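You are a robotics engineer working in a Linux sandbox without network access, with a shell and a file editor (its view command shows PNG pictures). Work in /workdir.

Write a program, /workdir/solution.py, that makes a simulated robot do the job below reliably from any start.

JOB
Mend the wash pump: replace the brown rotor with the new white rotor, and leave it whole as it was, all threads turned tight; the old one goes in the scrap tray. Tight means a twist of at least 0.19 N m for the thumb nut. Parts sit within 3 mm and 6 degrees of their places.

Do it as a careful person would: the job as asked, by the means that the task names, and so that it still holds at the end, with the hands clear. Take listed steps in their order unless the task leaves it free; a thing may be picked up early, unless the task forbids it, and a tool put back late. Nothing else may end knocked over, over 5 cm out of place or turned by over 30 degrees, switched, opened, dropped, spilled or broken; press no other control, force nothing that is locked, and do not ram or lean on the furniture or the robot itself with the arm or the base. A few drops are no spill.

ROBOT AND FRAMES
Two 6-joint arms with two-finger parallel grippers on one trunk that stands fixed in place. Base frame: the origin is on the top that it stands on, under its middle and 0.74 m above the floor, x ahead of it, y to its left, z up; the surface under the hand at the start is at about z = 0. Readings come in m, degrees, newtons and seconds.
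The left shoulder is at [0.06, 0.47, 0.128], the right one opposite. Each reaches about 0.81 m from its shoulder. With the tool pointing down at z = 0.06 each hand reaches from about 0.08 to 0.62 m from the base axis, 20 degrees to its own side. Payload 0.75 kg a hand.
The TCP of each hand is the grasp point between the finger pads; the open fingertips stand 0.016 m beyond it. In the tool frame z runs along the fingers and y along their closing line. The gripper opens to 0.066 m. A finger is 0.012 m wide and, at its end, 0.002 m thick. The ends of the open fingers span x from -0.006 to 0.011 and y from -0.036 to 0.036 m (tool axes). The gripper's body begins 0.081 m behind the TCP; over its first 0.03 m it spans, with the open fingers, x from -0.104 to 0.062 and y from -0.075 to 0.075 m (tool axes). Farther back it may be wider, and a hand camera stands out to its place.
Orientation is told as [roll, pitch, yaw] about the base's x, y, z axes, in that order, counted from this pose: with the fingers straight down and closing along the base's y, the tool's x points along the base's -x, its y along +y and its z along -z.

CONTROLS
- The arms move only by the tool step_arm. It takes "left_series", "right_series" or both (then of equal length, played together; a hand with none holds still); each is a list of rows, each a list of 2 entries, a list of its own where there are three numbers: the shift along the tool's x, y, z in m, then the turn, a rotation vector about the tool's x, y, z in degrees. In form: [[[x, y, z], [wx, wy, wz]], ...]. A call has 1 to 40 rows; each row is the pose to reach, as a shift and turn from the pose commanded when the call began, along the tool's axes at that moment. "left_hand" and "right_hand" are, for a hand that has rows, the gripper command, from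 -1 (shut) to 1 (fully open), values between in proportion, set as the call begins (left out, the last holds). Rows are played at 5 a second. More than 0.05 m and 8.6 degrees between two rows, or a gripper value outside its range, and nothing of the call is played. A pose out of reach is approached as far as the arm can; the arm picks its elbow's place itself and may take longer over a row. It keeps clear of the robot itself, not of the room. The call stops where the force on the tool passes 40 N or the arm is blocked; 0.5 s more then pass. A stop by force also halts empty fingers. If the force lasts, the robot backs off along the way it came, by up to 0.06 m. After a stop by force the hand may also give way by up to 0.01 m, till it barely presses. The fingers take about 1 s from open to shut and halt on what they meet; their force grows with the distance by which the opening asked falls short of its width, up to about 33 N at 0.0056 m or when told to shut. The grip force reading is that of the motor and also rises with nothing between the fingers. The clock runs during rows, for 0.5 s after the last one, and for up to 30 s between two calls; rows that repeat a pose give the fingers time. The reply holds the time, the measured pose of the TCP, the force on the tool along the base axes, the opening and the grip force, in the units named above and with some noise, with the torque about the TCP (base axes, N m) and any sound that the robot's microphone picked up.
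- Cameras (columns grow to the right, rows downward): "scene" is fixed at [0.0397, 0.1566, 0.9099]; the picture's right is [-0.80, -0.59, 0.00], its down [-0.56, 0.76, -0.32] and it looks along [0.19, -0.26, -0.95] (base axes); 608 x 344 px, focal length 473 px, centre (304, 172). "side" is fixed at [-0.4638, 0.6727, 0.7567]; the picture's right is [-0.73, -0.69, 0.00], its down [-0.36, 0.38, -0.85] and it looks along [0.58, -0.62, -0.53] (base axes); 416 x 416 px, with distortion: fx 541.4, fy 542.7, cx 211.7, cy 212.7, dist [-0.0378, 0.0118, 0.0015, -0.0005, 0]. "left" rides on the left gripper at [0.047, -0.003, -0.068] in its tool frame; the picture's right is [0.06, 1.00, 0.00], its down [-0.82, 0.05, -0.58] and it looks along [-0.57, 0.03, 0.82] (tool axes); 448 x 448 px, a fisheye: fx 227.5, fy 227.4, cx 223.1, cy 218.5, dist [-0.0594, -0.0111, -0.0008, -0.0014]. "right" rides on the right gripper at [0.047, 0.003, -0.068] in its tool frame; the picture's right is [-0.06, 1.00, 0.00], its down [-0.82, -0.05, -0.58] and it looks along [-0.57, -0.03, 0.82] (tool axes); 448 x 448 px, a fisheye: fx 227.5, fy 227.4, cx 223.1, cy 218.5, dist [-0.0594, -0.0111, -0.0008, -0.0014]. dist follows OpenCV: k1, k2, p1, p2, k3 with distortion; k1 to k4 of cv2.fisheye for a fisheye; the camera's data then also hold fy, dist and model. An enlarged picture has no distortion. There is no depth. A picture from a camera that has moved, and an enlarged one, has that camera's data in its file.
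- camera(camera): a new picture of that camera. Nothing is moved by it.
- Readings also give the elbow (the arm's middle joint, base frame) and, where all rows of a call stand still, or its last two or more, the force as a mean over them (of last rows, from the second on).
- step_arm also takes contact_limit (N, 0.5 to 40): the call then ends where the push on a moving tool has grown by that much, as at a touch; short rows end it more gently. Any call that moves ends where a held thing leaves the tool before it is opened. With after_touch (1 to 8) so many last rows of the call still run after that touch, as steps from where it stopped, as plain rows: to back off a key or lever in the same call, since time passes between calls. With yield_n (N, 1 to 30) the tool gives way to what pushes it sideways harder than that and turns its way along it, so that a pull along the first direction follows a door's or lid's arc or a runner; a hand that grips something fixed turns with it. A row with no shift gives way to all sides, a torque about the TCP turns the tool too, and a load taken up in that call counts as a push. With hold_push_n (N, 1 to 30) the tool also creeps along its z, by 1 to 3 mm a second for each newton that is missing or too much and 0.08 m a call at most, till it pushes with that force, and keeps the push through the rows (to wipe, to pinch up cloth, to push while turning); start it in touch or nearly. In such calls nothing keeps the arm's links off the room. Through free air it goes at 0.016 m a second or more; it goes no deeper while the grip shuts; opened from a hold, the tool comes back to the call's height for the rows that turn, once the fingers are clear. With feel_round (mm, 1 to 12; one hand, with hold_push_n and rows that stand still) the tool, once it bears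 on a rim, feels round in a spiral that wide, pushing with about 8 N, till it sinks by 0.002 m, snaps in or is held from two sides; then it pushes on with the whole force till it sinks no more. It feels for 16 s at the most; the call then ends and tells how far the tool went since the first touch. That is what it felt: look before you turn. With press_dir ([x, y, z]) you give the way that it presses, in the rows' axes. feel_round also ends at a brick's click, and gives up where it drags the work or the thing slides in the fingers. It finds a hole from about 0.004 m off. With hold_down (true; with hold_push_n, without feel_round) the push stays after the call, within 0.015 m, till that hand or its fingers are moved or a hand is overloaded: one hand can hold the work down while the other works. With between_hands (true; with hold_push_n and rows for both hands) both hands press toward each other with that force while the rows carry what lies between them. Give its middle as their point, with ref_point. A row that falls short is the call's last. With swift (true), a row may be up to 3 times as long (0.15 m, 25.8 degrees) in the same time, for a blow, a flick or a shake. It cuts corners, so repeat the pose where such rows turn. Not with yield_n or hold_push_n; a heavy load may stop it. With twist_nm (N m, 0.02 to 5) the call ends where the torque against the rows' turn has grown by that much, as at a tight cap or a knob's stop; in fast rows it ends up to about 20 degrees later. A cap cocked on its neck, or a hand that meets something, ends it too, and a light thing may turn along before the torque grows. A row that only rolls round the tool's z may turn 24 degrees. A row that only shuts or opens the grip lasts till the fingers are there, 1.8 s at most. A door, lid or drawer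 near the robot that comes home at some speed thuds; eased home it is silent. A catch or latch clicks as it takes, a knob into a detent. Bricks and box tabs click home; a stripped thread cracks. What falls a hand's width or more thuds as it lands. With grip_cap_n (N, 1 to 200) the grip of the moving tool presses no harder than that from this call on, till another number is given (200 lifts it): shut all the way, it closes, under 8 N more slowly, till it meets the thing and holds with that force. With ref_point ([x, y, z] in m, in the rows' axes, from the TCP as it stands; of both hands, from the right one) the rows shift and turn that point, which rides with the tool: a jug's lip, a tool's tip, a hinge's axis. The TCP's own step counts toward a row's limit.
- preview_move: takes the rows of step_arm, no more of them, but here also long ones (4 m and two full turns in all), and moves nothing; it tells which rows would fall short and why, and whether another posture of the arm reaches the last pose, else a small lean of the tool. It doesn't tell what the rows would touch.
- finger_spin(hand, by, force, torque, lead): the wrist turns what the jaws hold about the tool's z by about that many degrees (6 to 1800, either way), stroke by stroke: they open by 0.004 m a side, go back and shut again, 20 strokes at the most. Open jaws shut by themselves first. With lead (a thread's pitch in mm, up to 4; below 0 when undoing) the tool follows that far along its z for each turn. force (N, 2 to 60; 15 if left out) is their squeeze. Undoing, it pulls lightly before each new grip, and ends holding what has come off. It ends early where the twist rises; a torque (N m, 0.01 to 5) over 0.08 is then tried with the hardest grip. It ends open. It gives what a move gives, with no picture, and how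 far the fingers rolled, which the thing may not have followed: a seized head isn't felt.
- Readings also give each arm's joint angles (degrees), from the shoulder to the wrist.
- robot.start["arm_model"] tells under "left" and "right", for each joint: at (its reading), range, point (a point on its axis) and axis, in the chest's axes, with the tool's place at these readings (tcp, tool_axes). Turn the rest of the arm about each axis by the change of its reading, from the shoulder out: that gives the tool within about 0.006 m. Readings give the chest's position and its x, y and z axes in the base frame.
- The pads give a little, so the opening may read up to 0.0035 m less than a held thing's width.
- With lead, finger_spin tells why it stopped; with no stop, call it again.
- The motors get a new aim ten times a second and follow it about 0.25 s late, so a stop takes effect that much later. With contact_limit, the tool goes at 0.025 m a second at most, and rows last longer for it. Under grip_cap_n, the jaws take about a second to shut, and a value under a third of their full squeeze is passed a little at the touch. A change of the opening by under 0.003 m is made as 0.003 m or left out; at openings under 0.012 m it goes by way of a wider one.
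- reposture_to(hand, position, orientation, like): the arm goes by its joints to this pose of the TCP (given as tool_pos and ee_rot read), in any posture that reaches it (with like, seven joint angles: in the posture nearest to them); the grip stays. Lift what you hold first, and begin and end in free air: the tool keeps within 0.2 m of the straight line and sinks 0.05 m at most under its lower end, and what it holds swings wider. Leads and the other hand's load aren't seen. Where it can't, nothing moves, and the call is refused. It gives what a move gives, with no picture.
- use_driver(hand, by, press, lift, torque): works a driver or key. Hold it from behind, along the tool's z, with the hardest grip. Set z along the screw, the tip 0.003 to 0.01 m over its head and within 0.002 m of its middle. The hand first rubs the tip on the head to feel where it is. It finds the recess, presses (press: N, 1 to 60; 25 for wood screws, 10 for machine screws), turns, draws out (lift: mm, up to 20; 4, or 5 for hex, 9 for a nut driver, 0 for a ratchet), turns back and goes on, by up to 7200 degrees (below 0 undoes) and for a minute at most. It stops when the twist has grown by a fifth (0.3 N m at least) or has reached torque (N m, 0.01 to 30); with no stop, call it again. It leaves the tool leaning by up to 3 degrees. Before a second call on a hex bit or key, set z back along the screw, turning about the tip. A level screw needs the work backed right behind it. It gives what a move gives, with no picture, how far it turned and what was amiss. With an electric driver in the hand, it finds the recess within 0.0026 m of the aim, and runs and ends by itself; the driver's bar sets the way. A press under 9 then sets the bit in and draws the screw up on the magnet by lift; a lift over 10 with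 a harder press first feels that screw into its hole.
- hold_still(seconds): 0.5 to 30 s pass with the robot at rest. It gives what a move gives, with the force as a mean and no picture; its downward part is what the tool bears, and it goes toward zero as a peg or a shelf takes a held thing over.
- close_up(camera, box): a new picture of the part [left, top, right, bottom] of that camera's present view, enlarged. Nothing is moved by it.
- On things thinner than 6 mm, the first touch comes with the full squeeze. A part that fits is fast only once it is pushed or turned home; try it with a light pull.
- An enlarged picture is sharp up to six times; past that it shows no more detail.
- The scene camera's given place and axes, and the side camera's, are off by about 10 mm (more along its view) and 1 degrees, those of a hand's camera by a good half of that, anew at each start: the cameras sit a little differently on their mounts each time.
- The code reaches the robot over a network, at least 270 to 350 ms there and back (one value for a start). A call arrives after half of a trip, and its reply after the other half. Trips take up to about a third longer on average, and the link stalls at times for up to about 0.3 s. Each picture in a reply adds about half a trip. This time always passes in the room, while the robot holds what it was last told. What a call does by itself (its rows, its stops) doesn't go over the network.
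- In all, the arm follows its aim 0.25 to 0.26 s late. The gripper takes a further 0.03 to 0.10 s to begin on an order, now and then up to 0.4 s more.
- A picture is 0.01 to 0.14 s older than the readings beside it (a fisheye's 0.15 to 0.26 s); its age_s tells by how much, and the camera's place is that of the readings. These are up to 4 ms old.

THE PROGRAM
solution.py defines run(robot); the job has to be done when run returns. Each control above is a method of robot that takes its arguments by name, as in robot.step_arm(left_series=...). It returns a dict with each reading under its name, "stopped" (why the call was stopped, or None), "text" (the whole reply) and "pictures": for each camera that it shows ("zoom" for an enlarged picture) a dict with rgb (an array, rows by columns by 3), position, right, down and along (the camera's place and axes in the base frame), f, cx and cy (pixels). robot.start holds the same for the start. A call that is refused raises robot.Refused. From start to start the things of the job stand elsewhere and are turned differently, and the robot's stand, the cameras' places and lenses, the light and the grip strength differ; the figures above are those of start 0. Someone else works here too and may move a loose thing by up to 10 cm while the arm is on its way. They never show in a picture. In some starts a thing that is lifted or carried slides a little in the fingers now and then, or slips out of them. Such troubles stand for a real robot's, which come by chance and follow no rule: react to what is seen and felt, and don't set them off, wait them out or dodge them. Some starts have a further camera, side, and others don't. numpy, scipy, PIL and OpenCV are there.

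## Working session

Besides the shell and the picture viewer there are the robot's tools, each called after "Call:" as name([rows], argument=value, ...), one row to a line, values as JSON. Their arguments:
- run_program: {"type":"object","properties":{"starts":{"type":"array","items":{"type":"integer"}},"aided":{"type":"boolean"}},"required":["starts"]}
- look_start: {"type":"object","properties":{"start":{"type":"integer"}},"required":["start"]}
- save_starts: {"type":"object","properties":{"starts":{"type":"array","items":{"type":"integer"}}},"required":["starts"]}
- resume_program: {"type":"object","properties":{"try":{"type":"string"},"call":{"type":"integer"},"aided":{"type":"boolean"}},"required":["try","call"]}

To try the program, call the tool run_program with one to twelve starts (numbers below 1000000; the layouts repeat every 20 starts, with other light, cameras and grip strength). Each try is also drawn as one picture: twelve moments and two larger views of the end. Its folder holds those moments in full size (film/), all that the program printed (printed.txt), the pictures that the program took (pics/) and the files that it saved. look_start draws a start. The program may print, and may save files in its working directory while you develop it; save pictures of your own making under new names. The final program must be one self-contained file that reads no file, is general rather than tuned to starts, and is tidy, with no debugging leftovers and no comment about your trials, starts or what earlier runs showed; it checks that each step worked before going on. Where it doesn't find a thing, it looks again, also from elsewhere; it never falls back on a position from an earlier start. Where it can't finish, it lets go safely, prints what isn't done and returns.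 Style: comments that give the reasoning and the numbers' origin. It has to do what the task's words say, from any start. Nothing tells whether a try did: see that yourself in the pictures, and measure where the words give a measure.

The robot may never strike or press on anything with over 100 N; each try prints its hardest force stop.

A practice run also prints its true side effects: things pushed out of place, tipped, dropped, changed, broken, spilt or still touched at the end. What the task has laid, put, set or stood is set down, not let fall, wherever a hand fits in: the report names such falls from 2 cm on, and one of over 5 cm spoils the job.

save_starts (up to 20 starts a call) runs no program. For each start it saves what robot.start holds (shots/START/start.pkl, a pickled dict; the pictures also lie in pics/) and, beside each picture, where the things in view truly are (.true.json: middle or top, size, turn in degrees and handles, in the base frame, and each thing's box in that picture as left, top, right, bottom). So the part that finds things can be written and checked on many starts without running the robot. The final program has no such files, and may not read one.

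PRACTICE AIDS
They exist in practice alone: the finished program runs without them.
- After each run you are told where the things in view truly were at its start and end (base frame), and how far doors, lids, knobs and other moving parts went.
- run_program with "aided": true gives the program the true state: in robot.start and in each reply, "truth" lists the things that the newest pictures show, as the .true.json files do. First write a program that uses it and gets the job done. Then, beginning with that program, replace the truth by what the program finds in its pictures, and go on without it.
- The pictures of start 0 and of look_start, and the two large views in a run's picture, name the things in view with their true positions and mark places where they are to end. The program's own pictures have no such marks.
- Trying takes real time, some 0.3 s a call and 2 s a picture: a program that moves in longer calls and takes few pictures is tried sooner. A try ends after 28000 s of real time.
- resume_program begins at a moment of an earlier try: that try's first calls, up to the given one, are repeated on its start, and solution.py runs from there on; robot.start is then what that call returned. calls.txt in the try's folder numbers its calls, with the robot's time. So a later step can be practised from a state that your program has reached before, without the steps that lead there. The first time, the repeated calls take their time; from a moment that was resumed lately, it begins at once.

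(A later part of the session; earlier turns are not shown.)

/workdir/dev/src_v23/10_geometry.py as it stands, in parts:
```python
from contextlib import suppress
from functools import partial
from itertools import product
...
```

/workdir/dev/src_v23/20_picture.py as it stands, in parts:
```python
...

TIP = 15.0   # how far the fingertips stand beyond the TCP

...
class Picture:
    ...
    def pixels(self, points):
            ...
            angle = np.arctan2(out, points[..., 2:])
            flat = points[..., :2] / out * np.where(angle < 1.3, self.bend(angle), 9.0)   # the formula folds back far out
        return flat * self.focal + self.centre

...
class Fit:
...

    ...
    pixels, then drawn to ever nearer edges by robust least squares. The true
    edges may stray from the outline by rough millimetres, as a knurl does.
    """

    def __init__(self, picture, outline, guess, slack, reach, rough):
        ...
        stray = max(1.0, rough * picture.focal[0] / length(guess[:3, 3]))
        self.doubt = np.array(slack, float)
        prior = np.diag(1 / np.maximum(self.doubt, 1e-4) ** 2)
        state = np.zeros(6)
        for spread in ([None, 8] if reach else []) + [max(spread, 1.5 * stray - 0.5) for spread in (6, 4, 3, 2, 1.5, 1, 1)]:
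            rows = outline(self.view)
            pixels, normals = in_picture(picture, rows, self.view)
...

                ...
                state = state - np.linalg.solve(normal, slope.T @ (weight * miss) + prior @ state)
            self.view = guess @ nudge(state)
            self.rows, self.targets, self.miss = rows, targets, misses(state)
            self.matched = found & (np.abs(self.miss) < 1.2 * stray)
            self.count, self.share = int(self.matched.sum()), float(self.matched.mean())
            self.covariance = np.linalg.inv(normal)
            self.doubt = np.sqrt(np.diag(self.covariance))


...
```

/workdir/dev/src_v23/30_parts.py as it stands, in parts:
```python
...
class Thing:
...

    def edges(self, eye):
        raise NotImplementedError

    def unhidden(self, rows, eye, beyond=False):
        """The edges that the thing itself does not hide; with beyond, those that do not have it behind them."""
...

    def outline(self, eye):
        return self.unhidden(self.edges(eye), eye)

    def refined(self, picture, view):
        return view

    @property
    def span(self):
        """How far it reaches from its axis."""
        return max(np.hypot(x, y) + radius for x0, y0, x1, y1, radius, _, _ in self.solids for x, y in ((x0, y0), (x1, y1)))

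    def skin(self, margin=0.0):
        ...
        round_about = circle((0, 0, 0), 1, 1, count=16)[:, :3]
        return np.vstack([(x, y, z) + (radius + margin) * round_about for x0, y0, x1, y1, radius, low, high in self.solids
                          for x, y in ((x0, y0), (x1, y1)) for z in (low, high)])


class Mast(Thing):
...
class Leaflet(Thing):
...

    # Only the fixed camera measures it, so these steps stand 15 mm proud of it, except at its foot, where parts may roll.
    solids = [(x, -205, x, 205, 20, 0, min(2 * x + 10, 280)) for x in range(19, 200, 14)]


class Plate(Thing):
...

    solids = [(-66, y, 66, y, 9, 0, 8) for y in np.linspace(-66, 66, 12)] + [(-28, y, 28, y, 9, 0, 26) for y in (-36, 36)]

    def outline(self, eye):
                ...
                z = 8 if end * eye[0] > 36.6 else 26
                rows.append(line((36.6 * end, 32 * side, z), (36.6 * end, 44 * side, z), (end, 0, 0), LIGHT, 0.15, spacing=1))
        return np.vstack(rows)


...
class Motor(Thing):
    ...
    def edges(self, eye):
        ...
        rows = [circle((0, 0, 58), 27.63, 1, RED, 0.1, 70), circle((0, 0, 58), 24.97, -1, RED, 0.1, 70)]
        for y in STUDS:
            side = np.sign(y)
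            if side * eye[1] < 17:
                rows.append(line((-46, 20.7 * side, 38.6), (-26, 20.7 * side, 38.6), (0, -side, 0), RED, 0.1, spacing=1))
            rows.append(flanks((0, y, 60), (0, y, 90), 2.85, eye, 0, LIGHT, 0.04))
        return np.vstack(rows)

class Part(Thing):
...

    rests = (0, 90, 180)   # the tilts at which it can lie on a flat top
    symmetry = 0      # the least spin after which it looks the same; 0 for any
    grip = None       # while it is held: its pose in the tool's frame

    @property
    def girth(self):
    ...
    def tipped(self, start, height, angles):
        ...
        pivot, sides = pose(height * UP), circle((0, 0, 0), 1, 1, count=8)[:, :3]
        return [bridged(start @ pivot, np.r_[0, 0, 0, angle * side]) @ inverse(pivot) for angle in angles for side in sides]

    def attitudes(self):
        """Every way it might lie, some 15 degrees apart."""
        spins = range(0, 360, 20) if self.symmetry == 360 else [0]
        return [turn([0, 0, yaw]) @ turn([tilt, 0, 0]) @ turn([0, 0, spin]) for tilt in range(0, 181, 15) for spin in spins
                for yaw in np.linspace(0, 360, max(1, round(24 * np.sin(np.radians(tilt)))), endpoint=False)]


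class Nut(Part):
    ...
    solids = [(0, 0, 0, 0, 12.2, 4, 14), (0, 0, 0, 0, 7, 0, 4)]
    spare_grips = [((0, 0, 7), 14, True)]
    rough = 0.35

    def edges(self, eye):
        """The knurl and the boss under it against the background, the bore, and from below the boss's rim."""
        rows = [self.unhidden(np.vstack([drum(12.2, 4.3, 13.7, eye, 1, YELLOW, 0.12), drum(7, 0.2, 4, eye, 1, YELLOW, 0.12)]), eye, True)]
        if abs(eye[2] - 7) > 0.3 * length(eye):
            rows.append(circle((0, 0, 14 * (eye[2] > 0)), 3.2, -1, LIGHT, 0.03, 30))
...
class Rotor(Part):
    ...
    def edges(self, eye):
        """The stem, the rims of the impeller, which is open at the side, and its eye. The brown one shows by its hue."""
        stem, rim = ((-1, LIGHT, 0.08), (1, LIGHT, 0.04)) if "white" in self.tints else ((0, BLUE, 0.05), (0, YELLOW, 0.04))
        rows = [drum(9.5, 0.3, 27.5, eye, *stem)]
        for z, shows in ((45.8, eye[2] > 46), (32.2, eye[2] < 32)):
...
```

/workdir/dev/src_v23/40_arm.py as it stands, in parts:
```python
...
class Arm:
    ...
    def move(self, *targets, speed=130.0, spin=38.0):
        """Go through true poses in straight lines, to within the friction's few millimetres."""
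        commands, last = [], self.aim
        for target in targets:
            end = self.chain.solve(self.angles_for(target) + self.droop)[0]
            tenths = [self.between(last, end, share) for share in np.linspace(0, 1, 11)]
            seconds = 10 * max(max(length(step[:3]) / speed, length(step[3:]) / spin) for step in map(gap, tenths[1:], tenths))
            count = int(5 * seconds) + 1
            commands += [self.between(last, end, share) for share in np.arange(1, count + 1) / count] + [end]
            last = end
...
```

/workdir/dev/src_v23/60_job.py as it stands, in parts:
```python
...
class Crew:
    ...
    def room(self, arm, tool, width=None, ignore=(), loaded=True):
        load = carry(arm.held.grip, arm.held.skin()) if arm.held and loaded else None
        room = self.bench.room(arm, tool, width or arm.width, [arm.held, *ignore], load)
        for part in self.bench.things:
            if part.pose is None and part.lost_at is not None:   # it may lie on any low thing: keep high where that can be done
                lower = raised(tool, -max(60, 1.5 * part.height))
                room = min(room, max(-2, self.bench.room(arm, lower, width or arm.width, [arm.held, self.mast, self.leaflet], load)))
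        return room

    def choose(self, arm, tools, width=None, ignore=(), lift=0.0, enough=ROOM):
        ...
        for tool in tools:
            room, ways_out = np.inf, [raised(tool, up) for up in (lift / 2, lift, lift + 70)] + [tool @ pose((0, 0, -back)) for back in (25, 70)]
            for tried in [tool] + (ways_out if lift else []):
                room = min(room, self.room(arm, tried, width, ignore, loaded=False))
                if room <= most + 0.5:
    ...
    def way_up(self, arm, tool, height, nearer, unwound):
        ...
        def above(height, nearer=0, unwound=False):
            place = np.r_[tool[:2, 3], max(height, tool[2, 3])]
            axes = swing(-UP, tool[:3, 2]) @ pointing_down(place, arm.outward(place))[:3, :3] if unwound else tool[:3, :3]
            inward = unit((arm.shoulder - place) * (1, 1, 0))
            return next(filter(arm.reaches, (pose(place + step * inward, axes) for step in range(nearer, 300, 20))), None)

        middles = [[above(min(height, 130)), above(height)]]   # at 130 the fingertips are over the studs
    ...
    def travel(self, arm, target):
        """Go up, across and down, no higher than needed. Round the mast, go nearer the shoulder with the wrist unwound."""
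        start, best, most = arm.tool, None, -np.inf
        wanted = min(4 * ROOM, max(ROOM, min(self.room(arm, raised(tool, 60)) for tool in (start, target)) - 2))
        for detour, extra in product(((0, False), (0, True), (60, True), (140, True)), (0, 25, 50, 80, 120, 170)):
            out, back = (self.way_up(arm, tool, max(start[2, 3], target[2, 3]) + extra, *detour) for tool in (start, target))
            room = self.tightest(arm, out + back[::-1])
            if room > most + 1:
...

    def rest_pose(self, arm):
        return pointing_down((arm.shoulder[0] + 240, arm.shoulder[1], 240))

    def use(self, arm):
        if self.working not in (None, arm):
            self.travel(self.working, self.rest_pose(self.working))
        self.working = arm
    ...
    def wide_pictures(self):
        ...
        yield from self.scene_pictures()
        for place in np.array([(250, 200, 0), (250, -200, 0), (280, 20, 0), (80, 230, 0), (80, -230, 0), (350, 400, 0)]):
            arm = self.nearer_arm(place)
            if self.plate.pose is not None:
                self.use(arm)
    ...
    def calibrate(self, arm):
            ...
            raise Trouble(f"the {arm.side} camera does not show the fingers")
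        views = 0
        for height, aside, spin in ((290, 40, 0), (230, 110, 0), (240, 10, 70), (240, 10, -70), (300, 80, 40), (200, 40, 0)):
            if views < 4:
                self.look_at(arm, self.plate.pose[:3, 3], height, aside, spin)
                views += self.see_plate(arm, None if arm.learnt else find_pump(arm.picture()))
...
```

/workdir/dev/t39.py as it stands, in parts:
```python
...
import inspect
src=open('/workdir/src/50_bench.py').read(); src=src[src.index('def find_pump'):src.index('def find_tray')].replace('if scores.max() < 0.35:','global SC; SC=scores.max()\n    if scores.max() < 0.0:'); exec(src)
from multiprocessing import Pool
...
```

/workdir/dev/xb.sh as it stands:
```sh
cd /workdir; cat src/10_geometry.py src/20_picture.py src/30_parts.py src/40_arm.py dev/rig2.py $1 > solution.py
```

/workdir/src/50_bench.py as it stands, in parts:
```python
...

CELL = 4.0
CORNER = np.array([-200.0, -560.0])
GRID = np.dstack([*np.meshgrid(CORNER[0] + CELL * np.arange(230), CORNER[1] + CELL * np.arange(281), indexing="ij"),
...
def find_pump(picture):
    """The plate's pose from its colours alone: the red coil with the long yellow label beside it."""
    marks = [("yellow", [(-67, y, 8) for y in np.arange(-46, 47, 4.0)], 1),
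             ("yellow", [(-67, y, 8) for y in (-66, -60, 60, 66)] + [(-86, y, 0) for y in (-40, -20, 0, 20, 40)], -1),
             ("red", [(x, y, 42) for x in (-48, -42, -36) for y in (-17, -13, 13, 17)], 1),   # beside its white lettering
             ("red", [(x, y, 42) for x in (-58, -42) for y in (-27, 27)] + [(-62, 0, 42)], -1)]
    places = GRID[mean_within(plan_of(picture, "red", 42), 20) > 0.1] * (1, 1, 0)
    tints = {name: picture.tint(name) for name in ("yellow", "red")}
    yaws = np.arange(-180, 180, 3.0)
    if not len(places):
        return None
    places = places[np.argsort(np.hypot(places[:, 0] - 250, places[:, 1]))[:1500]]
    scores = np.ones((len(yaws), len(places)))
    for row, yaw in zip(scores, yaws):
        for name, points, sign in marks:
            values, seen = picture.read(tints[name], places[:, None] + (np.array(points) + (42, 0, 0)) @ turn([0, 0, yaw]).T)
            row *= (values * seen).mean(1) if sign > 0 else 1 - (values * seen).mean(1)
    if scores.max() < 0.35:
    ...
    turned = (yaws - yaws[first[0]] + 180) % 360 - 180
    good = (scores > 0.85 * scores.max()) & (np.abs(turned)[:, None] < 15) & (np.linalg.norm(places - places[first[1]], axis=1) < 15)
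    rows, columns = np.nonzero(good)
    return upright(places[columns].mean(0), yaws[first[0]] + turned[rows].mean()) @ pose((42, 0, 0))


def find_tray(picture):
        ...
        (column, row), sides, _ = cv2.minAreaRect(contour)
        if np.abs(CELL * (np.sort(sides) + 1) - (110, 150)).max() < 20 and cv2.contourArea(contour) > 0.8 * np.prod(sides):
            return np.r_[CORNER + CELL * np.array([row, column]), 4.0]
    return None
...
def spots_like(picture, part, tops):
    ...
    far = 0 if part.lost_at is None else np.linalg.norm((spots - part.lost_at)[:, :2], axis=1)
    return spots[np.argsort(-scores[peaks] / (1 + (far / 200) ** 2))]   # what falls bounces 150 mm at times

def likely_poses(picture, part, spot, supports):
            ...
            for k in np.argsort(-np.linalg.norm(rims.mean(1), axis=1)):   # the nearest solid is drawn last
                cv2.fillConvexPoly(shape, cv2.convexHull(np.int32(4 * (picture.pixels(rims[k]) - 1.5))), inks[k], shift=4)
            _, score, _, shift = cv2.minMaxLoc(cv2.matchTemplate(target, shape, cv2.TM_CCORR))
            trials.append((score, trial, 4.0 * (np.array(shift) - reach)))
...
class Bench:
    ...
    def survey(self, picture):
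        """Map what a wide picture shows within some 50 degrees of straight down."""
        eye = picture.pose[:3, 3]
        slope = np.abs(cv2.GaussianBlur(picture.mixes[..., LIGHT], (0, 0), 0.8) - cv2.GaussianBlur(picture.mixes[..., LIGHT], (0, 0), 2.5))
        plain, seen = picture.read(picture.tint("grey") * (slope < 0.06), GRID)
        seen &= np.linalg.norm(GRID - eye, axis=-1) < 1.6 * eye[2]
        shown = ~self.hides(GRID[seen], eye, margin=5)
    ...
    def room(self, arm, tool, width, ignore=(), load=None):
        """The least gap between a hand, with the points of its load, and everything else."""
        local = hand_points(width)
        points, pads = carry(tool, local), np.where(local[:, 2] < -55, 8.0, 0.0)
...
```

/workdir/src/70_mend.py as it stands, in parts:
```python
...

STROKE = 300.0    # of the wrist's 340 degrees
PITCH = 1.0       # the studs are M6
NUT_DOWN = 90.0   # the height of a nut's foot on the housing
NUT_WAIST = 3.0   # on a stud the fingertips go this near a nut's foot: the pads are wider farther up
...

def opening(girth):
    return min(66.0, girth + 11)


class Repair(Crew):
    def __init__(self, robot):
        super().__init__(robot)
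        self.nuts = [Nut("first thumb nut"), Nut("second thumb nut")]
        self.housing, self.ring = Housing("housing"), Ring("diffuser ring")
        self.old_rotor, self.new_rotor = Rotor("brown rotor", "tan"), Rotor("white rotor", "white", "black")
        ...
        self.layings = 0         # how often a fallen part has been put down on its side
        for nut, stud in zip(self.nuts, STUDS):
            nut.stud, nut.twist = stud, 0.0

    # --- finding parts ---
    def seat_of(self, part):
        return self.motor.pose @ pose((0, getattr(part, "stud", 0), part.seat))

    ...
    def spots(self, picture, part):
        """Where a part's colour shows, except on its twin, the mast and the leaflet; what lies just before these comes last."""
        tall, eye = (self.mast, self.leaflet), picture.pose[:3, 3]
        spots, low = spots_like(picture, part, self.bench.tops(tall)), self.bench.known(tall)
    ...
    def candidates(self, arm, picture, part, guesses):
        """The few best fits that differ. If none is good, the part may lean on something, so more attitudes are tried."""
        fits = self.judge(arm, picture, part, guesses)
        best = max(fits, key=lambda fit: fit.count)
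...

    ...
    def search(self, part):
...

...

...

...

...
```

```bash
cd /workdir; python - <<'E'
exec(open('dev/ed.py').read())
f='src/10_geometry.py'
sub(f,'from contextlib import suppress\n','''"""Mend the wash pump: change the brown rotor for the white one.

The pump is a stack on a fixed plate: motor, rotor, diffuser ring, housing, and two thumb nuts on the motor's
studs. As its leaflet tells, nuts, housing and ring come off and are stood on bare bench, the brown rotor goes
in the scrap tray, and the white rotor, ring, housing and nuts go back on.

The parts fit with a millimetre or two of play, while the arms' readings are off by more than that. So every
pose is measured by fitting a part's outline to an enlarged picture from the hand's camera, and the plate, which
cannot move, serves as the frame for all of them. Each step ends with a look at what it has done. A part that is
not where it should be is sought, picked up however it lies, and stood upright before the step is tried again.
"""

from contextlib import suppress
''')

f='src/20_picture.py'
sub(f,'TIP = 15.0   # how far the fingertips stand beyond the TCP',"TIP = 15.0   # how far the fingers' ends stand beyond the TCP, less the millimetre by which their edges are rounded")
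sub(f,'''            flat = points[..., :2] / out * np.where(angle < 1.3, self.bend(angle), 9.0)   # the formula folds back far out
''','''            flat = points[..., :2] / out * np.where(angle < 1.3, self.bend(angle), 9.0)   # far out it would fold back
''')
sub(f,'''        self.doubt = np.array(slack, float)
        prior = np.diag(1 / np.maximum(self.doubt, 1e-4) ** 2)
        state = np.zeros(6)
        for spread in ([None, 8] if reach else []) + [max(spread, 1.5 * stray - 0.5) for spread in (6, 4, 3, 2, 1.5, 1, 1)]:
''','''        spreads = [max(spread, 1.5 * stray - 0.5) for spread in (6, 4, 3, 2, 1.5, 1, 1)]   # pixels
        prior, state = np.diag(1 / np.square(slack)), np.zeros(6)
        for spread in ([None, 8] if reach else []) + spreads:
''')
sub(f,'''            self.view = guess @ nudge(state)
            self.rows, self.targets, self.miss = rows, targets, misses(state)
            self.matched = found & (np.abs(self.miss) < 1.2 * stray)
            self.count, self.share = int(self.matched.sum()), float(self.matched.mean())
            self.covariance = np.linalg.inv(normal)
            self.doubt = np.sqrt(np.diag(self.covariance))
''','''            matched = found & (np.abs(misses(state)) < 1.2 * stray)
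            self.view, self.covariance = guess @ nudge(state), np.linalg.inv(normal)
            self.count, self.share = int(matched.sum()), float(matched.mean())
''')
sub(f,'''    edges may stray from the outline by rough millimetres, as a knurl does.
''','''    edges may stray from the outline by rough millimetres, as a knurl does.
    count and share tell how many of the points have found their edge.
''')

f='src/30_parts.py'
sub(f,'''        return max(np.hypot(x, y) + radius for x0, y0, x1, y1, radius, _, _ in self.solids for x, y in ((x0, y0), (x1, y1)))
''','''        return max(max(np.hypot(x0, y0), np.hypot(x1, y1)) + radius for x0, y0, x1, y1, radius, _, _ in self.solids)
''')
sub(f,'''        return np.vstack([(x, y, z) + (radius + margin) * round_about for x0, y0, x1, y1, radius, low, high in self.solids
                          for x, y in ((x0, y0), (x1, y1)) for z in (low, high)])
''','''        return np.vstack([(x, y, z) + (radius + margin) * round_about
                          for x0, y0, x1, y1, radius, low, high in self.solids
                          for x, y in ((x0, y0), (x1, y1)) for z in (low, high)])
''')
sub(f,'''    # Only the fixed camera measures it, so these steps stand 15 mm proud of it, except at its foot, where parts may roll.
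''','''    # Only the fixed camera measures it, so these steps stand 15 proud of it, except at its foot, where parts may roll.
''')
sub(f,'''    solids = [(-66, y, 66, y, 9, 0, 8) for y in np.linspace(-66, 66, 12)] + [(-28, y, 28, y, 9, 0, 26) for y in (-36, 36)]
''','''    solids = ([(-66, y, 66, y, 9, 0, 8) for y in np.linspace(-66, 66, 12)]
              + [(-28, y, 28, y, 9, 0, 26) for y in (-36, 36)])
''')
sub(f,'''                rows.append(line((36.6 * end, 32 * side, z), (36.6 * end, 44 * side, z), (end, 0, 0), LIGHT, 0.15, spacing=1))
''','''                x = 36.6 * end
                rows.append(line((x, 32 * side, z), (x, 44 * side, z), (end, 0, 0), LIGHT, 0.15, spacing=1))
''')
sub(f,'''        for y in STUDS:
            side = np.sign(y)
            if side * eye[1] < 17:
                rows.append(line((-46, 20.7 * side, 38.6), (-26, 20.7 * side, 38.6), (0, -side, 0), RED, 0.1, spacing=1))
            rows.append(flanks((0, y, 60), (0, y, 90), 2.85, eye, 0, LIGHT, 0.04))
''','''        for y in (20.7, -20.7):
            if np.sign(y) * eye[1] < 17:
                rows.append(line((-46, y, 38.6), (-26, y, 38.6), (0, -np.sign(y), 0), RED, 0.1, spacing=1))
        rows += [flanks((0, y, 60), (0, y, 90), 2.85, eye, 0, LIGHT, 0.04) for y in STUDS]
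''')
sub(f,'''        return [bridged(start @ pivot, np.r_[0, 0, 0, angle * side]) @ inverse(pivot) for angle in angles for side in sides]
''','''        return [bridged(start @ pivot, np.r_[0, 0, 0, angle * side]) @ inverse(pivot)
                for angle in angles for side in sides]
''')
sub(f,'''        return [turn([0, 0, yaw]) @ turn([tilt, 0, 0]) @ turn([0, 0, spin]) for tilt in range(0, 181, 15) for spin in spins
''','''        return [turn([0, 0, yaw]) @ turn([tilt, 0, 0]) @ turn([0, 0, spin])
                for tilt in range(0, 181, 15) for spin in spins
''')
sub(f,'''        rows = [self.unhidden(np.vstack([drum(12.2, 4.3, 13.7, eye, 1, YELLOW, 0.12), drum(7, 0.2, 4, eye, 1, YELLOW, 0.12)]), eye, True)]
''','''        body = np.vstack([drum(12.2, 4.3, 13.7, eye, 1, YELLOW, 0.12), drum(7, 0.2, 4, eye, 1, YELLOW, 0.12)])
        rows = [self.unhidden(body, eye, beyond=True)]
''')
sub(f,'''        """The stem, the rims of the impeller, which is open at the side, and its eye. The brown one shows by its hue."""
        stem, rim = ((-1, LIGHT, 0.08), (1, LIGHT, 0.04)) if "white" in self.tints else ((0, BLUE, 0.05), (0, YELLOW, 0.04))
''','''        """The stem, the rims of the impeller, which is open at the side, and its eye."""
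        if "white" in self.tints:
            stem, rim = (-1, LIGHT, 0.08), (1, LIGHT, 0.04)
        else:   # the brown one is as light as the bench, and shows by its hue alone
            stem, rim = (0, BLUE, 0.05), (0, YELLOW, 0.04)
''')
sub(f,'''    rests = (0, 90, 180)   # the tilts at which it can lie on a flat top
    symmetry = 0      # the least spin after which it looks the same; 0 for any
    grip = None       # while it is held: its pose in the tool's frame
''','''    rests = (0, 90, 180)   # the tilts at which it can lie on a flat top
    symmetry = 0           # the least spin after which it looks the same; 0 for any
    stud = 0.0             # the y of its seat on the motor
    grip = None            # while it is held: its pose in the tool's frame
''')
sub(f,'''    spare_grips = [((0, 0, 7), 14, True)]
    rough = 0.35
''','''    spare_grips = [((0, 0, 7), 14, True)]
    rough = 0.35

    def __init__(self, name, stud):
        super().__init__(name)
        self.stud, self.twist = stud, 0.0
''')
sub(f,'''    def edges(self, eye):
        raise NotImplementedError

''','')
sub(f,'''    def outline(self, eye):
        return self.unhidden(self.edges(eye), eye)

    def refined(self, picture, view):
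        return view
''','''    def outline(self, eye):
        """The edges that show from a place in the thing's own frame."""
        return self.unhidden(self.edges(eye), eye)

    def refined(self, picture, view):
        """A fitted pose with what the outline cannot tell put right."""
        return view
''')

f='src/40_arm.py'
sub(f,'''            tenths = [self.between(last, end, share) for share in np.linspace(0, 1, 11)]
            seconds = 10 * max(max(length(step[:3]) / speed, length(step[3:]) / spin) for step in map(gap, tenths[1:], tenths))
''','''            tenths = [self.between(last, end, share) for share in np.linspace(0, 1, 11)]
            steps = map(gap, tenths[1:], tenths)
            seconds = 10 * max(max(length(step[:3]) / speed, length(step[3:]) / spin) for step in steps)
''')
sub(f,'''        """Go through true poses in straight lines, to within the friction's few millimetres."""
''','''        """Go through true poses in straight lines, to within the friction's few millimetres.

        The speeds are per second, and keep a row well under its limits of 50 mm and 8.6 degrees.
        """
''')

f='src/50_bench.py'
sub(f,'''    """The plate's pose from its colours alone: the red coil with the long yellow label beside it."""
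''','''    """The plate's pose from its colours alone: the red coil with the long yellow label beside it.

    Each mark is a colour, points in the plate's frame, and whether they have that colour or must not have it.
    """
''')
sub(f,'''(-17, -13, 13, 17)], 1),   # beside its white lettering''','''(-17, -13, 13, 17)], 1),   # beside its lettering''')
sub(f,'''    tints = {name: picture.tint(name) for name in ("yellow", "red")}
    yaws = np.arange(-180, 180, 3.0)
    if not len(places):
        return None
    places = places[np.argsort(np.hypot(places[:, 0] - 250, places[:, 1]))[:1500]]
''','''    if not len(places):
        return None
    places = places[np.argsort(np.hypot(places[:, 0] - 250, places[:, 1]))[:1500]]   # those best in reach
    tints, coil = {name: picture.tint(name) for name in ("yellow", "red")}, np.array([-42.0, 0, 0])
    yaws = np.arange(-180, 180, 3.0)
''')
sub(f,'''            values, seen = picture.read(tints[name], places[:, None] + (np.array(points) + (42, 0, 0)) @ turn([0, 0, yaw]).T)
''','''            values, seen = picture.read(tints[name], places[:, None] + (points - coil) @ turn([0, 0, yaw]).T)
''')
sub(f,'''    good = (scores > 0.85 * scores.max()) & (np.abs(turned)[:, None] < 15) & (np.linalg.norm(places - places[first[1]], axis=1) < 15)
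    rows, columns = np.nonzero(good)
    return upright(places[columns].mean(0), yaws[first[0]] + turned[rows].mean()) @ pose((42, 0, 0))
''','''    near = (np.abs(turned)[:, None] < 15) & (np.linalg.norm(places - places[first[1]], axis=1) < 15)
    rows, columns = np.nonzero(near & (scores > 0.85 * scores.max()))   # the peak is flat, so take its middle
    return upright(places[columns].mean(0), yaws[first[0]] + turned[rows].mean()) @ pose(-coil)
''')
sub(f,'''        if np.abs(CELL * (np.sort(sides) + 1) - (110, 150)).max() < 20 and cv2.contourArea(contour) > 0.8 * np.prod(sides):
''','''        filled = cv2.contourArea(contour) > 0.8 * np.prod(sides)
        if filled and np.abs(CELL * (np.sort(sides) + 1) - (110, 150)).max() < 20:
''')
sub(f,'''                cv2.fillConvexPoly(shape, cv2.convexHull(np.int32(4 * (picture.pixels(rims[k]) - 1.5))), inks[k], shift=4)
''','''                hull = cv2.convexHull(np.int32(4 * (picture.pixels(rims[k]) - 1.5)))
                cv2.fillConvexPoly(shape, hull, inks[k], shift=4)
''')
sub(f,'''        eye = picture.pose[:3, 3]
        slope = np.abs(cv2.GaussianBlur(picture.mixes[..., LIGHT], (0, 0), 0.8) - cv2.GaussianBlur(picture.mixes[..., LIGHT], (0, 0), 2.5))
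        plain, seen = picture.read(picture.tint("grey") * (slope < 0.06), GRID)
''','''        eye = picture.pose[:3, 3]
        sharp, soft = (cv2.GaussianBlur(picture.mixes[..., LIGHT], (0, 0), blur) for blur in (0.8, 2.5))
        plain, seen = picture.read(picture.tint("grey") * (np.abs(sharp - soft) < 0.06), GRID)
''')
sub(f,"   # what falls bounces 150 mm at times","   # a fallen part is likelier to be near")
sub(f,'''        """The least gap between a hand, with the points of its load, and everything else."""
''','''        """The least gap between a hand, with its forearm and the points of its load, and everything else.

        Only the fingers' shape is known exactly, so the camera and the body count as 8 larger.
        """
''')
sub(f,'''CELL = 4.0
CORNER''','''# The bench is mapped in cells, over all that the arms reach.
CELL = 4.0
CORNER''')

f='src/60_job.py'
sub(f,'''        load = carry(arm.held.grip, arm.held.skin()) if arm.held and loaded else None
        room = self.bench.room(arm, tool, width or arm.width, [arm.held, *ignore], load)
        for part in self.bench.things:
            if part.pose is None and part.lost_at is not None:   # it may lie on any low thing: keep high where that can be done
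                lower = raised(tool, -max(60, 1.5 * part.height))
                room = min(room, max(-2, self.bench.room(arm, lower, width or arm.width, [arm.held, self.mast, self.leaflet], load)))
''','''        """The hand's least gap at a pose. A lost part may lie on any low thing, so then high poses count as better."""
        width, load = width or arm.width, carry(arm.held.grip, arm.held.skin()) if arm.held and loaded else None
        room = self.bench.room(arm, tool, width, [arm.held, *ignore], load)
        for part in self.bench.things:
            if part.pose is None and part.lost_at is not None:
                lower = raised(tool, -max(60, 1.5 * part.height))
                room = min(room, max(-2, self.bench.room(arm, lower, width, [arm.held, self.mast, self.leaflet], load)))
''')
sub(f,'''            room, ways_out = np.inf, [raised(tool, up) for up in (lift / 2, lift, lift + 70)] + [tool @ pose((0, 0, -back)) for back in (25, 70)]
            for tried in [tool] + (ways_out if lift else []):
''','''            ways_out = [raised(tool, up) for up in (lift / 2, lift, lift + 70)]
            ways_out += [tool @ pose((0, 0, -back)) for back in (25, 70)]
            room = np.inf
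            for tried in [tool] + (ways_out if lift else []):
''')
sub(f,'''            place = np.r_[tool[:2, 3], max(height, tool[2, 3])]
            axes = swing(-UP, tool[:3, 2]) @ pointing_down(place, arm.outward(place))[:3, :3] if unwound else tool[:3, :3]
            inward = unit((arm.shoulder - place) * (1, 1, 0))
            return next(filter(arm.reaches, (pose(place + step * inward, axes) for step in range(nearer, 300, 20))), None)
''','''            place, axes = np.r_[tool[:2, 3], max(height, tool[2, 3])], tool[:3, :3]
            if unwound:
                axes = swing(-UP, tool[:3, 2]) @ pointing_down(place, arm.outward(place))[:3, :3]
            inward = unit((arm.shoulder - place) * (1, 1, 0))
            tools = (pose(place + step * inward, axes) for step in range(nearer, 300, 20))
            return next(filter(arm.reaches, tools), None)
''')
sub(f,'''        """Go up, across and down, no higher than needed. Round the mast, go nearer the shoulder with the wrist unwound."""
''','''        """Go up, across and down, no higher than needed; round the mast, nearer the shoulder and unwound."""
''')
sub(f,'''            out, back = (self.way_up(arm, tool, max(start[2, 3], target[2, 3]) + extra, *detour) for tool in (start, target))
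''','''            height = max(start[2, 3], target[2, 3]) + extra
            out, back = (self.way_up(arm, tool, height, *detour) for tool in (start, target))
''')
sub(f,'''        for place in np.array([(250, 200, 0), (250, -200, 0), (280, 20, 0), (80, 230, 0), (80, -230, 0), (350, 400, 0)]):
            arm = self.nearer_arm(place)
''','''        for x, y in ((250, 200), (250, -200), (280, 20), (80, 230), (80, -230), (350, 400)):   # each shows some 500
            place = np.array([x, y, 0])
            arm = self.nearer_arm(place)
''')
sub(f,'''        views = 0
        for height, aside, spin in ((290, 40, 0), (230, 110, 0), (240, 10, 70), (240, 10, -70), (300, 80, 40), (200, 40, 0)):
''','''        views = 0   # four that differ in height and spin tell the errors apart; the last two are spares
        for view in ((290, 40, 0), (230, 110, 0), (240, 10, 70), (240, 10, -70), (300, 80, 40), (200, 40, 0)):
''')
sub(f,"self.look_at(arm, self.plate.pose[:3, 3], height, aside, spin)","self.look_at(arm, self.plate.pose[:3, 3], *view)")
sub(f,'''    def rest_pose(self, arm):
''','''    def rest_pose(self, arm):
        """Straight ahead of the shoulder, out of the other arm's way and the fixed camera's view."""
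''')
sub(f,'''    def use(self, arm):
''','''    def use(self, arm):
        """Make an arm the working one."""
''')

f='src/70_mend.py'
sub(f,'''        self.nuts = [Nut("first thumb nut"), Nut("second thumb nut")]
''','''        self.nuts = [Nut("first thumb nut", STUDS[0]), Nut("second thumb nut", STUDS[1])]
''')
sub(f,'''        for nut, stud in zip(self.nuts, STUDS):
            nut.stud, nut.twist = stud, 0.0
''','')
sub(f,'getattr(part, "stud", 0)','part.stud')
sub(f,'''def opening(girth):
''','''def opening(girth):
    """Room for the arm's scatter on each side of a part, and no more: the fingers have to fit between the studs."""
''')
sub(f,'''        """Where a part's colour shows, except on its twin, the mast and the leaflet; what lies just before these comes last."""
''','''        """Where a part's colour shows, except on its twin, the mast and the leaflet. Spots next to these come last."""
''')
sub(f,'''        """The few best fits that differ. If none is good, the part may lean on something, so more attitudes are tried."""
''','''        """The few best fits that differ. If none is good, the part may lean on something, so it is tipped further."""
''')
sub(f,'''        fits = sorted([fit for fit in fits if fit.share > 0.4 and fit.count >= 20 and fit.colour > 0.15], key=lambda fit: -fit.worth)
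''','''        fits = [fit for fit in fits if fit.share > 0.4 and fit.count >= 20 and fit.colour > 0.15]
        fits.sort(key=lambda fit: -fit.worth)
''')
sub(f,'''            if length((part.lost_at - seat[:3, 3])[:2]) < 40 and self.identify(arm, part, carry(seat, part.heart * UP), in_seat):
''','''            over_seat = length((part.lost_at - seat[:3, 3])[:2]) < 40
            if over_seat and self.identify(arm, part, carry(seat, part.heart * UP), in_seat):
''')
sub(f,'''                    room = min(room, self.choose(arm, self.poses_for(arm, goal, hold, part.symmetry), width, [part], lift)[1])
''','''                    arrivals = self.poses_for(arm, goal, hold, part.symmetry)
                    room = min(room, self.choose(arm, arrivals, width, [part], lift)[1])
''')
sub(f,'''        """How to take a fallen part, and its width there. The hand slants toward its top, so that slanting the other way stands it up.

        That turns it by a right angle at most, so a part on its head is first laid on its side.
        One that is hemmed in is taken wherever the fingers fit, to be put down in the open.
        """
''','''        """How to take a fallen part, and its width there.

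        The hand slants toward the part's top, so that slanting the other way stands it up. That turns
        it by a right angle at most, so a part on its head is first laid on its side. One that is hemmed
        in is taken wherever the fingers fit, to be put down in the open.
        """
''')
sub(f,'''                    closes = distances(carry(hold, hand_points(girth + 3)), part.solids).min() > 0   # on nothing else of it
''','''                    closes = distances(carry(hold, hand_points(girth + 3)), part.solids).min() > 0   # on that alone
''')
sub(f,'''        leans = sorted(range(-178, 179, 4), key=lambda lean: (max(abs(lean), 38), abs(abs(lean) - tilt_of(part.pose) / 2)))
''','''        halfway = tilt_of(part.pose) / 2
        leans = sorted(range(-178, 179, 4), key=lambda lean: (max(abs(lean), 38), abs(abs(lean) - halfway)))
''')
sub(f,"   # at this spin the fingers close along a level line","   # the spin for a level closing line")
sub(f,"   # a fallen part may overhang the place where it is taken","   # a fallen part may overhang its waist")
sub(f,'''        if not (self.sight(arm, part, [2, 2, 4, 3, 3, 2], 40, (0, 6, 12)) or self.sight(arm, part, [4, 4, 6, 12, 12, 6], 70, (0, 8, 16))):
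            return False
        part.grip = inverse(arm.tool) @ part.pose
        return True
''','''        seen = (self.sight(arm, part, [2, 2, 4, 3, 3, 2], 40, (0, 6, 12))
                or self.sight(arm, part, [4, 4, 6, 12, 12, 6], 70, (0, 8, 16)))
        if seen:
            part.grip = inverse(arm.tool) @ part.pose
        return seen
''')
sub(f,'''            places = [place for place in self.bench.free_places(part, near, margin)
                      if 200 < length(place - arm.shoulder) < 640 and place[0] > 60 and self.arm_for(part, place) in able]
''','''            places = [place for place in self.bench.free_places(part, near, margin) if place[0] > 60
                      and 200 < length(place - arm.shoulder) < 640 and self.arm_for(part, place) in able]
''')
sub(f,"for attempt in range(5):\n            arm.settle(raised(tool, part.entry + 32), 3, 4)","for _ in range(5):\n            arm.settle(raised(tool, part.entry + 32), 3, 4)")
sub(f,'''            self.stroke(arm, nut, 1, 10 if count == 0 or nut.pose[2, 3] < NUT_DOWN + 0.8 else 23)   # slowly while it may be stiff
''','''            stiff = count == 0 or nut.pose[2, 3] < NUT_DOWN + 0.8
            self.stroke(arm, nut, 1, 10 if stiff else FAST)
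''')
sub(f,'''            if self.stroke(arm, nut, -1, 8 if low else 23, twist_nm=0.07 if low else 0.15) and low and self.tighten(arm, nut):
''','''            stopped = self.stroke(arm, nut, -1, 8 if low else FAST, twist_nm=0.07 if low else 0.15)
            if stopped and low and self.tighten(arm, nut):
''')
sub(f,"self.stroke(arm, nut, -1, 23)","self.stroke(arm, nut, -1, FAST)")
sub(f,"arm.roll(yaw - arm.wound(arm.tool), 23, opening(nut.girth))","arm.roll(yaw - arm.wound(arm.tool), FAST, opening(nut.girth))")
sub(f,'''STROKE = 300.0    # of the wrist's 340 degrees
''','''STROKE = 300.0    # of the wrist's 340 degrees
FAST = 23.0       # degrees a row; a roll may have 24
''')
between(f,'''        return ([("find the pump"''','\n\ndef run(','''        def each(words, action, *parts):
            return [(words.format(part.name), partial(action, part)) for part in parts]

        return [("find the pump", self.prepare),
                *each("find the {}", self.find, self.new_rotor),
                ("find the scrap tray", self.see_tray),
                ("find bare bench for the parts", self.find_room),
                *each("take off the {}", self.take_off, *self.nuts, self.housing, self.ring),
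                *each("put the {} in the scrap tray", self.throw_away, self.old_rotor),
                *each("put in the {}", self.put_in, self.new_rotor, self.ring, self.housing),
                *each("screw on the {}", self.screw_on, *self.nuts),
                *each("check that the {} is still tight", self.check_tight, self.nuts[0]),
                ("take the hands away", self.leave)]
''')
E
awk 'length>120{print FILENAME":"FNR": "$0}' src/*.py; grep -n "\.doubt\|\.matched\|\.targets\|\.miss\b" src/*.py dev/tools.py dev/rig3.py; cat dev/tools.py | head -60
```

```text
dev/tools.py:16:        for u,m in zip(pic.pixels(carry(f.view,f.rows[:,:3])),f.matched): dot(u,(0,255,0) if m else (0,0,255))
dev/rig3.py:28:    if hasattr(f,'rows'): LOG[picture.n][2]['note']['fits'].append(dict(name=thing.name,view=f.view,rows=f.rows,matched=f.matched,share=f.share,pose=f.pose,guess=guess,plate=self.plate.pose,held=arm.held is thing))
import json,glob,os,sys,pickle
for f in sorted(glob.glob('/workdir/src/*.py')): exec(compile(open(f).read(),f,'exec'))
np.set_printoptions(precision=2,suppress=True,linewidth=200)
def rundir(run): return glob.glob(f'/workdir/runs/{int(run):03d}_*')[0] if not str(run).startswith('/') else run
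def raw(run,n):
    f=glob.glob(f'{rundir(run)}/pics/{n}*.png')[0][:-4]
    d=json.load(open(f+'.json')); d={k:(np.array(v) if isinstance(v,list) else v) for k,v in d.items()}
    d['rgb']=cv2.imread(f+'.png')[:,:,::-1].copy(); return d
def load(run,n,cam='left'): return Picture(raw(run,n),bench_grey(raw(run,'000_'+cam)['rgb']))
def draw(pic,fits=(),k=1,tag='',outl=()):
    im=np.clip(np.sqrt(np.maximum(pic.rgb,0))*170,0,255).astype(np.uint8)[:,:,::-1]; im=cv2.resize(im,None,fx=k,fy=k,interpolation=cv2.INTER_CUBIC)
    def dot(u,c): 
        if np.abs(u).max()<1e4: cv2.circle(im,tuple(np.rint(((u+0.5)*k-0.5)*16).astype(int)),14,c,-1,cv2.LINE_AA,4)
    for f in fits:
        if not hasattr(f,'rows'): continue
        for u,m in zip(pic.pixels(carry(f.view,f.rows[:,:3])),f.matched): dot(u,(0,255,0) if m else (0,0,255))
    for v,P in outl:
        for u in pic.pixels(carry(v,np.array(P)[:,:3])): dot(u,(255,255,0))
    cv2.putText(im,str(tag),(3,14),0,0.5,(0,255,255),1); return im
def sheet(I,cols=4,out='/workdir/pics/m.png'):
    H=max(i.shape[0] for i in I); W=max(i.shape[1] for i in I)
    I=[np.pad(i,((0,H-i.shape[0]),(0,W-i.shape[1]),(0,0))) for i in I]
    while len(I)%cols: I.append(I[0]*0)
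    cv2.imwrite(out,np.vstack([np.hstack(I[i:i+cols]) for i in range(0,len(I),cols)]))
def six(T): return np.r_[T[:3,3],turn_vector(T)]
def getlog(run): return pickle.load(open(rundir(run)+'/log.pkl','rb'))
def logpic(LOG,n,cam='left'):
    r=LOG[n][2]['pictures']; d=r.get('zoom') or r.get(cam) or list(r.values())[0]
    return Picture(d,bench_grey(LOG[0][2]['pictures'][cam]['rgb']))
def notepic(LOG,n):
    note=LOG[n][2]['note']; p=logpic(LOG,n,note['side']); p.camera=note['camera']; p.note=note; p.n=n; return p
def rect(p,c,z,half=36,k=11):
    g=np.arange(-half*k,half*k)/k; X,Y=np.meshgrid(g,g)
    P=np.stack([c[0]-Y,c[1]-X,0*X+z],-1); u=p.pixels(carry(inverse(p.camera),P.reshape(-1,3))).reshape(X.shape+(2,))
    im=np.clip(np.sqrt(np.maximum(p.sample(p.rgb,u),0))*170,0,255).astype(np.uint8)[:,:,::-1].copy()
    for r in range(5,half+1,5):
        for a in range(0,360,90):
            cv2.ellipse(im,(half*k,half*k),(r*k,r*k),0,a-4,a+4,(0,255,0),1)
    cv2.putText(im,f'{p.n} z{z}',(3,14),0,0.5,(0,255,255),1); return im
from scipy.optimize import least_squares
def fitcirc(pics,c,r,z,inner,mix=0,step=0.05,solids=(),side=0,span=90,fixz=False,tag='',fixc=False):
    x=np.array([c[0],c[1],r,z],float); x0=x.copy()
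    for spread in (6,4,2.5,1.5):
        obs=[]
        for p in pics:
            eye=p.camera[:3,3]-[x[0],x[1],0]
            rows=circle(np.array([0,0,x[3]]),x[2],inner,mix,step,90,None if not side else side*eye,span)
            rows=rows[~hidden(rows[:,:3],eye,solids)]
            if len(rows)<5: continue
            v=inverse(p.camera)@pose((x[0],x[1],0)); u,nn=in_picture(p,rows,v); ok=p.inside(u,4)
            if ok.sum()<5: continue
            g,f=nearest_edges(p,rows[ok],u[ok],nn[ok],spread)
            obs.append((p,unit(rows[ok][f][:,:3]*[1,1,0]),(u[ok]+g[:,None]*nn[ok])[f],nn[ok][f]))
        def res(y): return np.concatenate([((p.pixels(carry(inverse(p.camera),d*y[2]+[y[0],y[1],y[3]]))-t)*nn).sum(1) for p,d,t,nn in obs]+[[1000*fixz*(y[3]-z)],1000*fixc*(y[:2]-x0[:2])])
        s=least_squares(res,x,loss='cauchy',f_scale=max(0.7,spread/2)); x=s.x
    print(f'{tag:22s} c {x[:2]} r {x[2]:.2f} z {x[3]:.2f}  n {len(s.fun)} med {np.median(np.abs(s.fun)):.2f}'); return x
```

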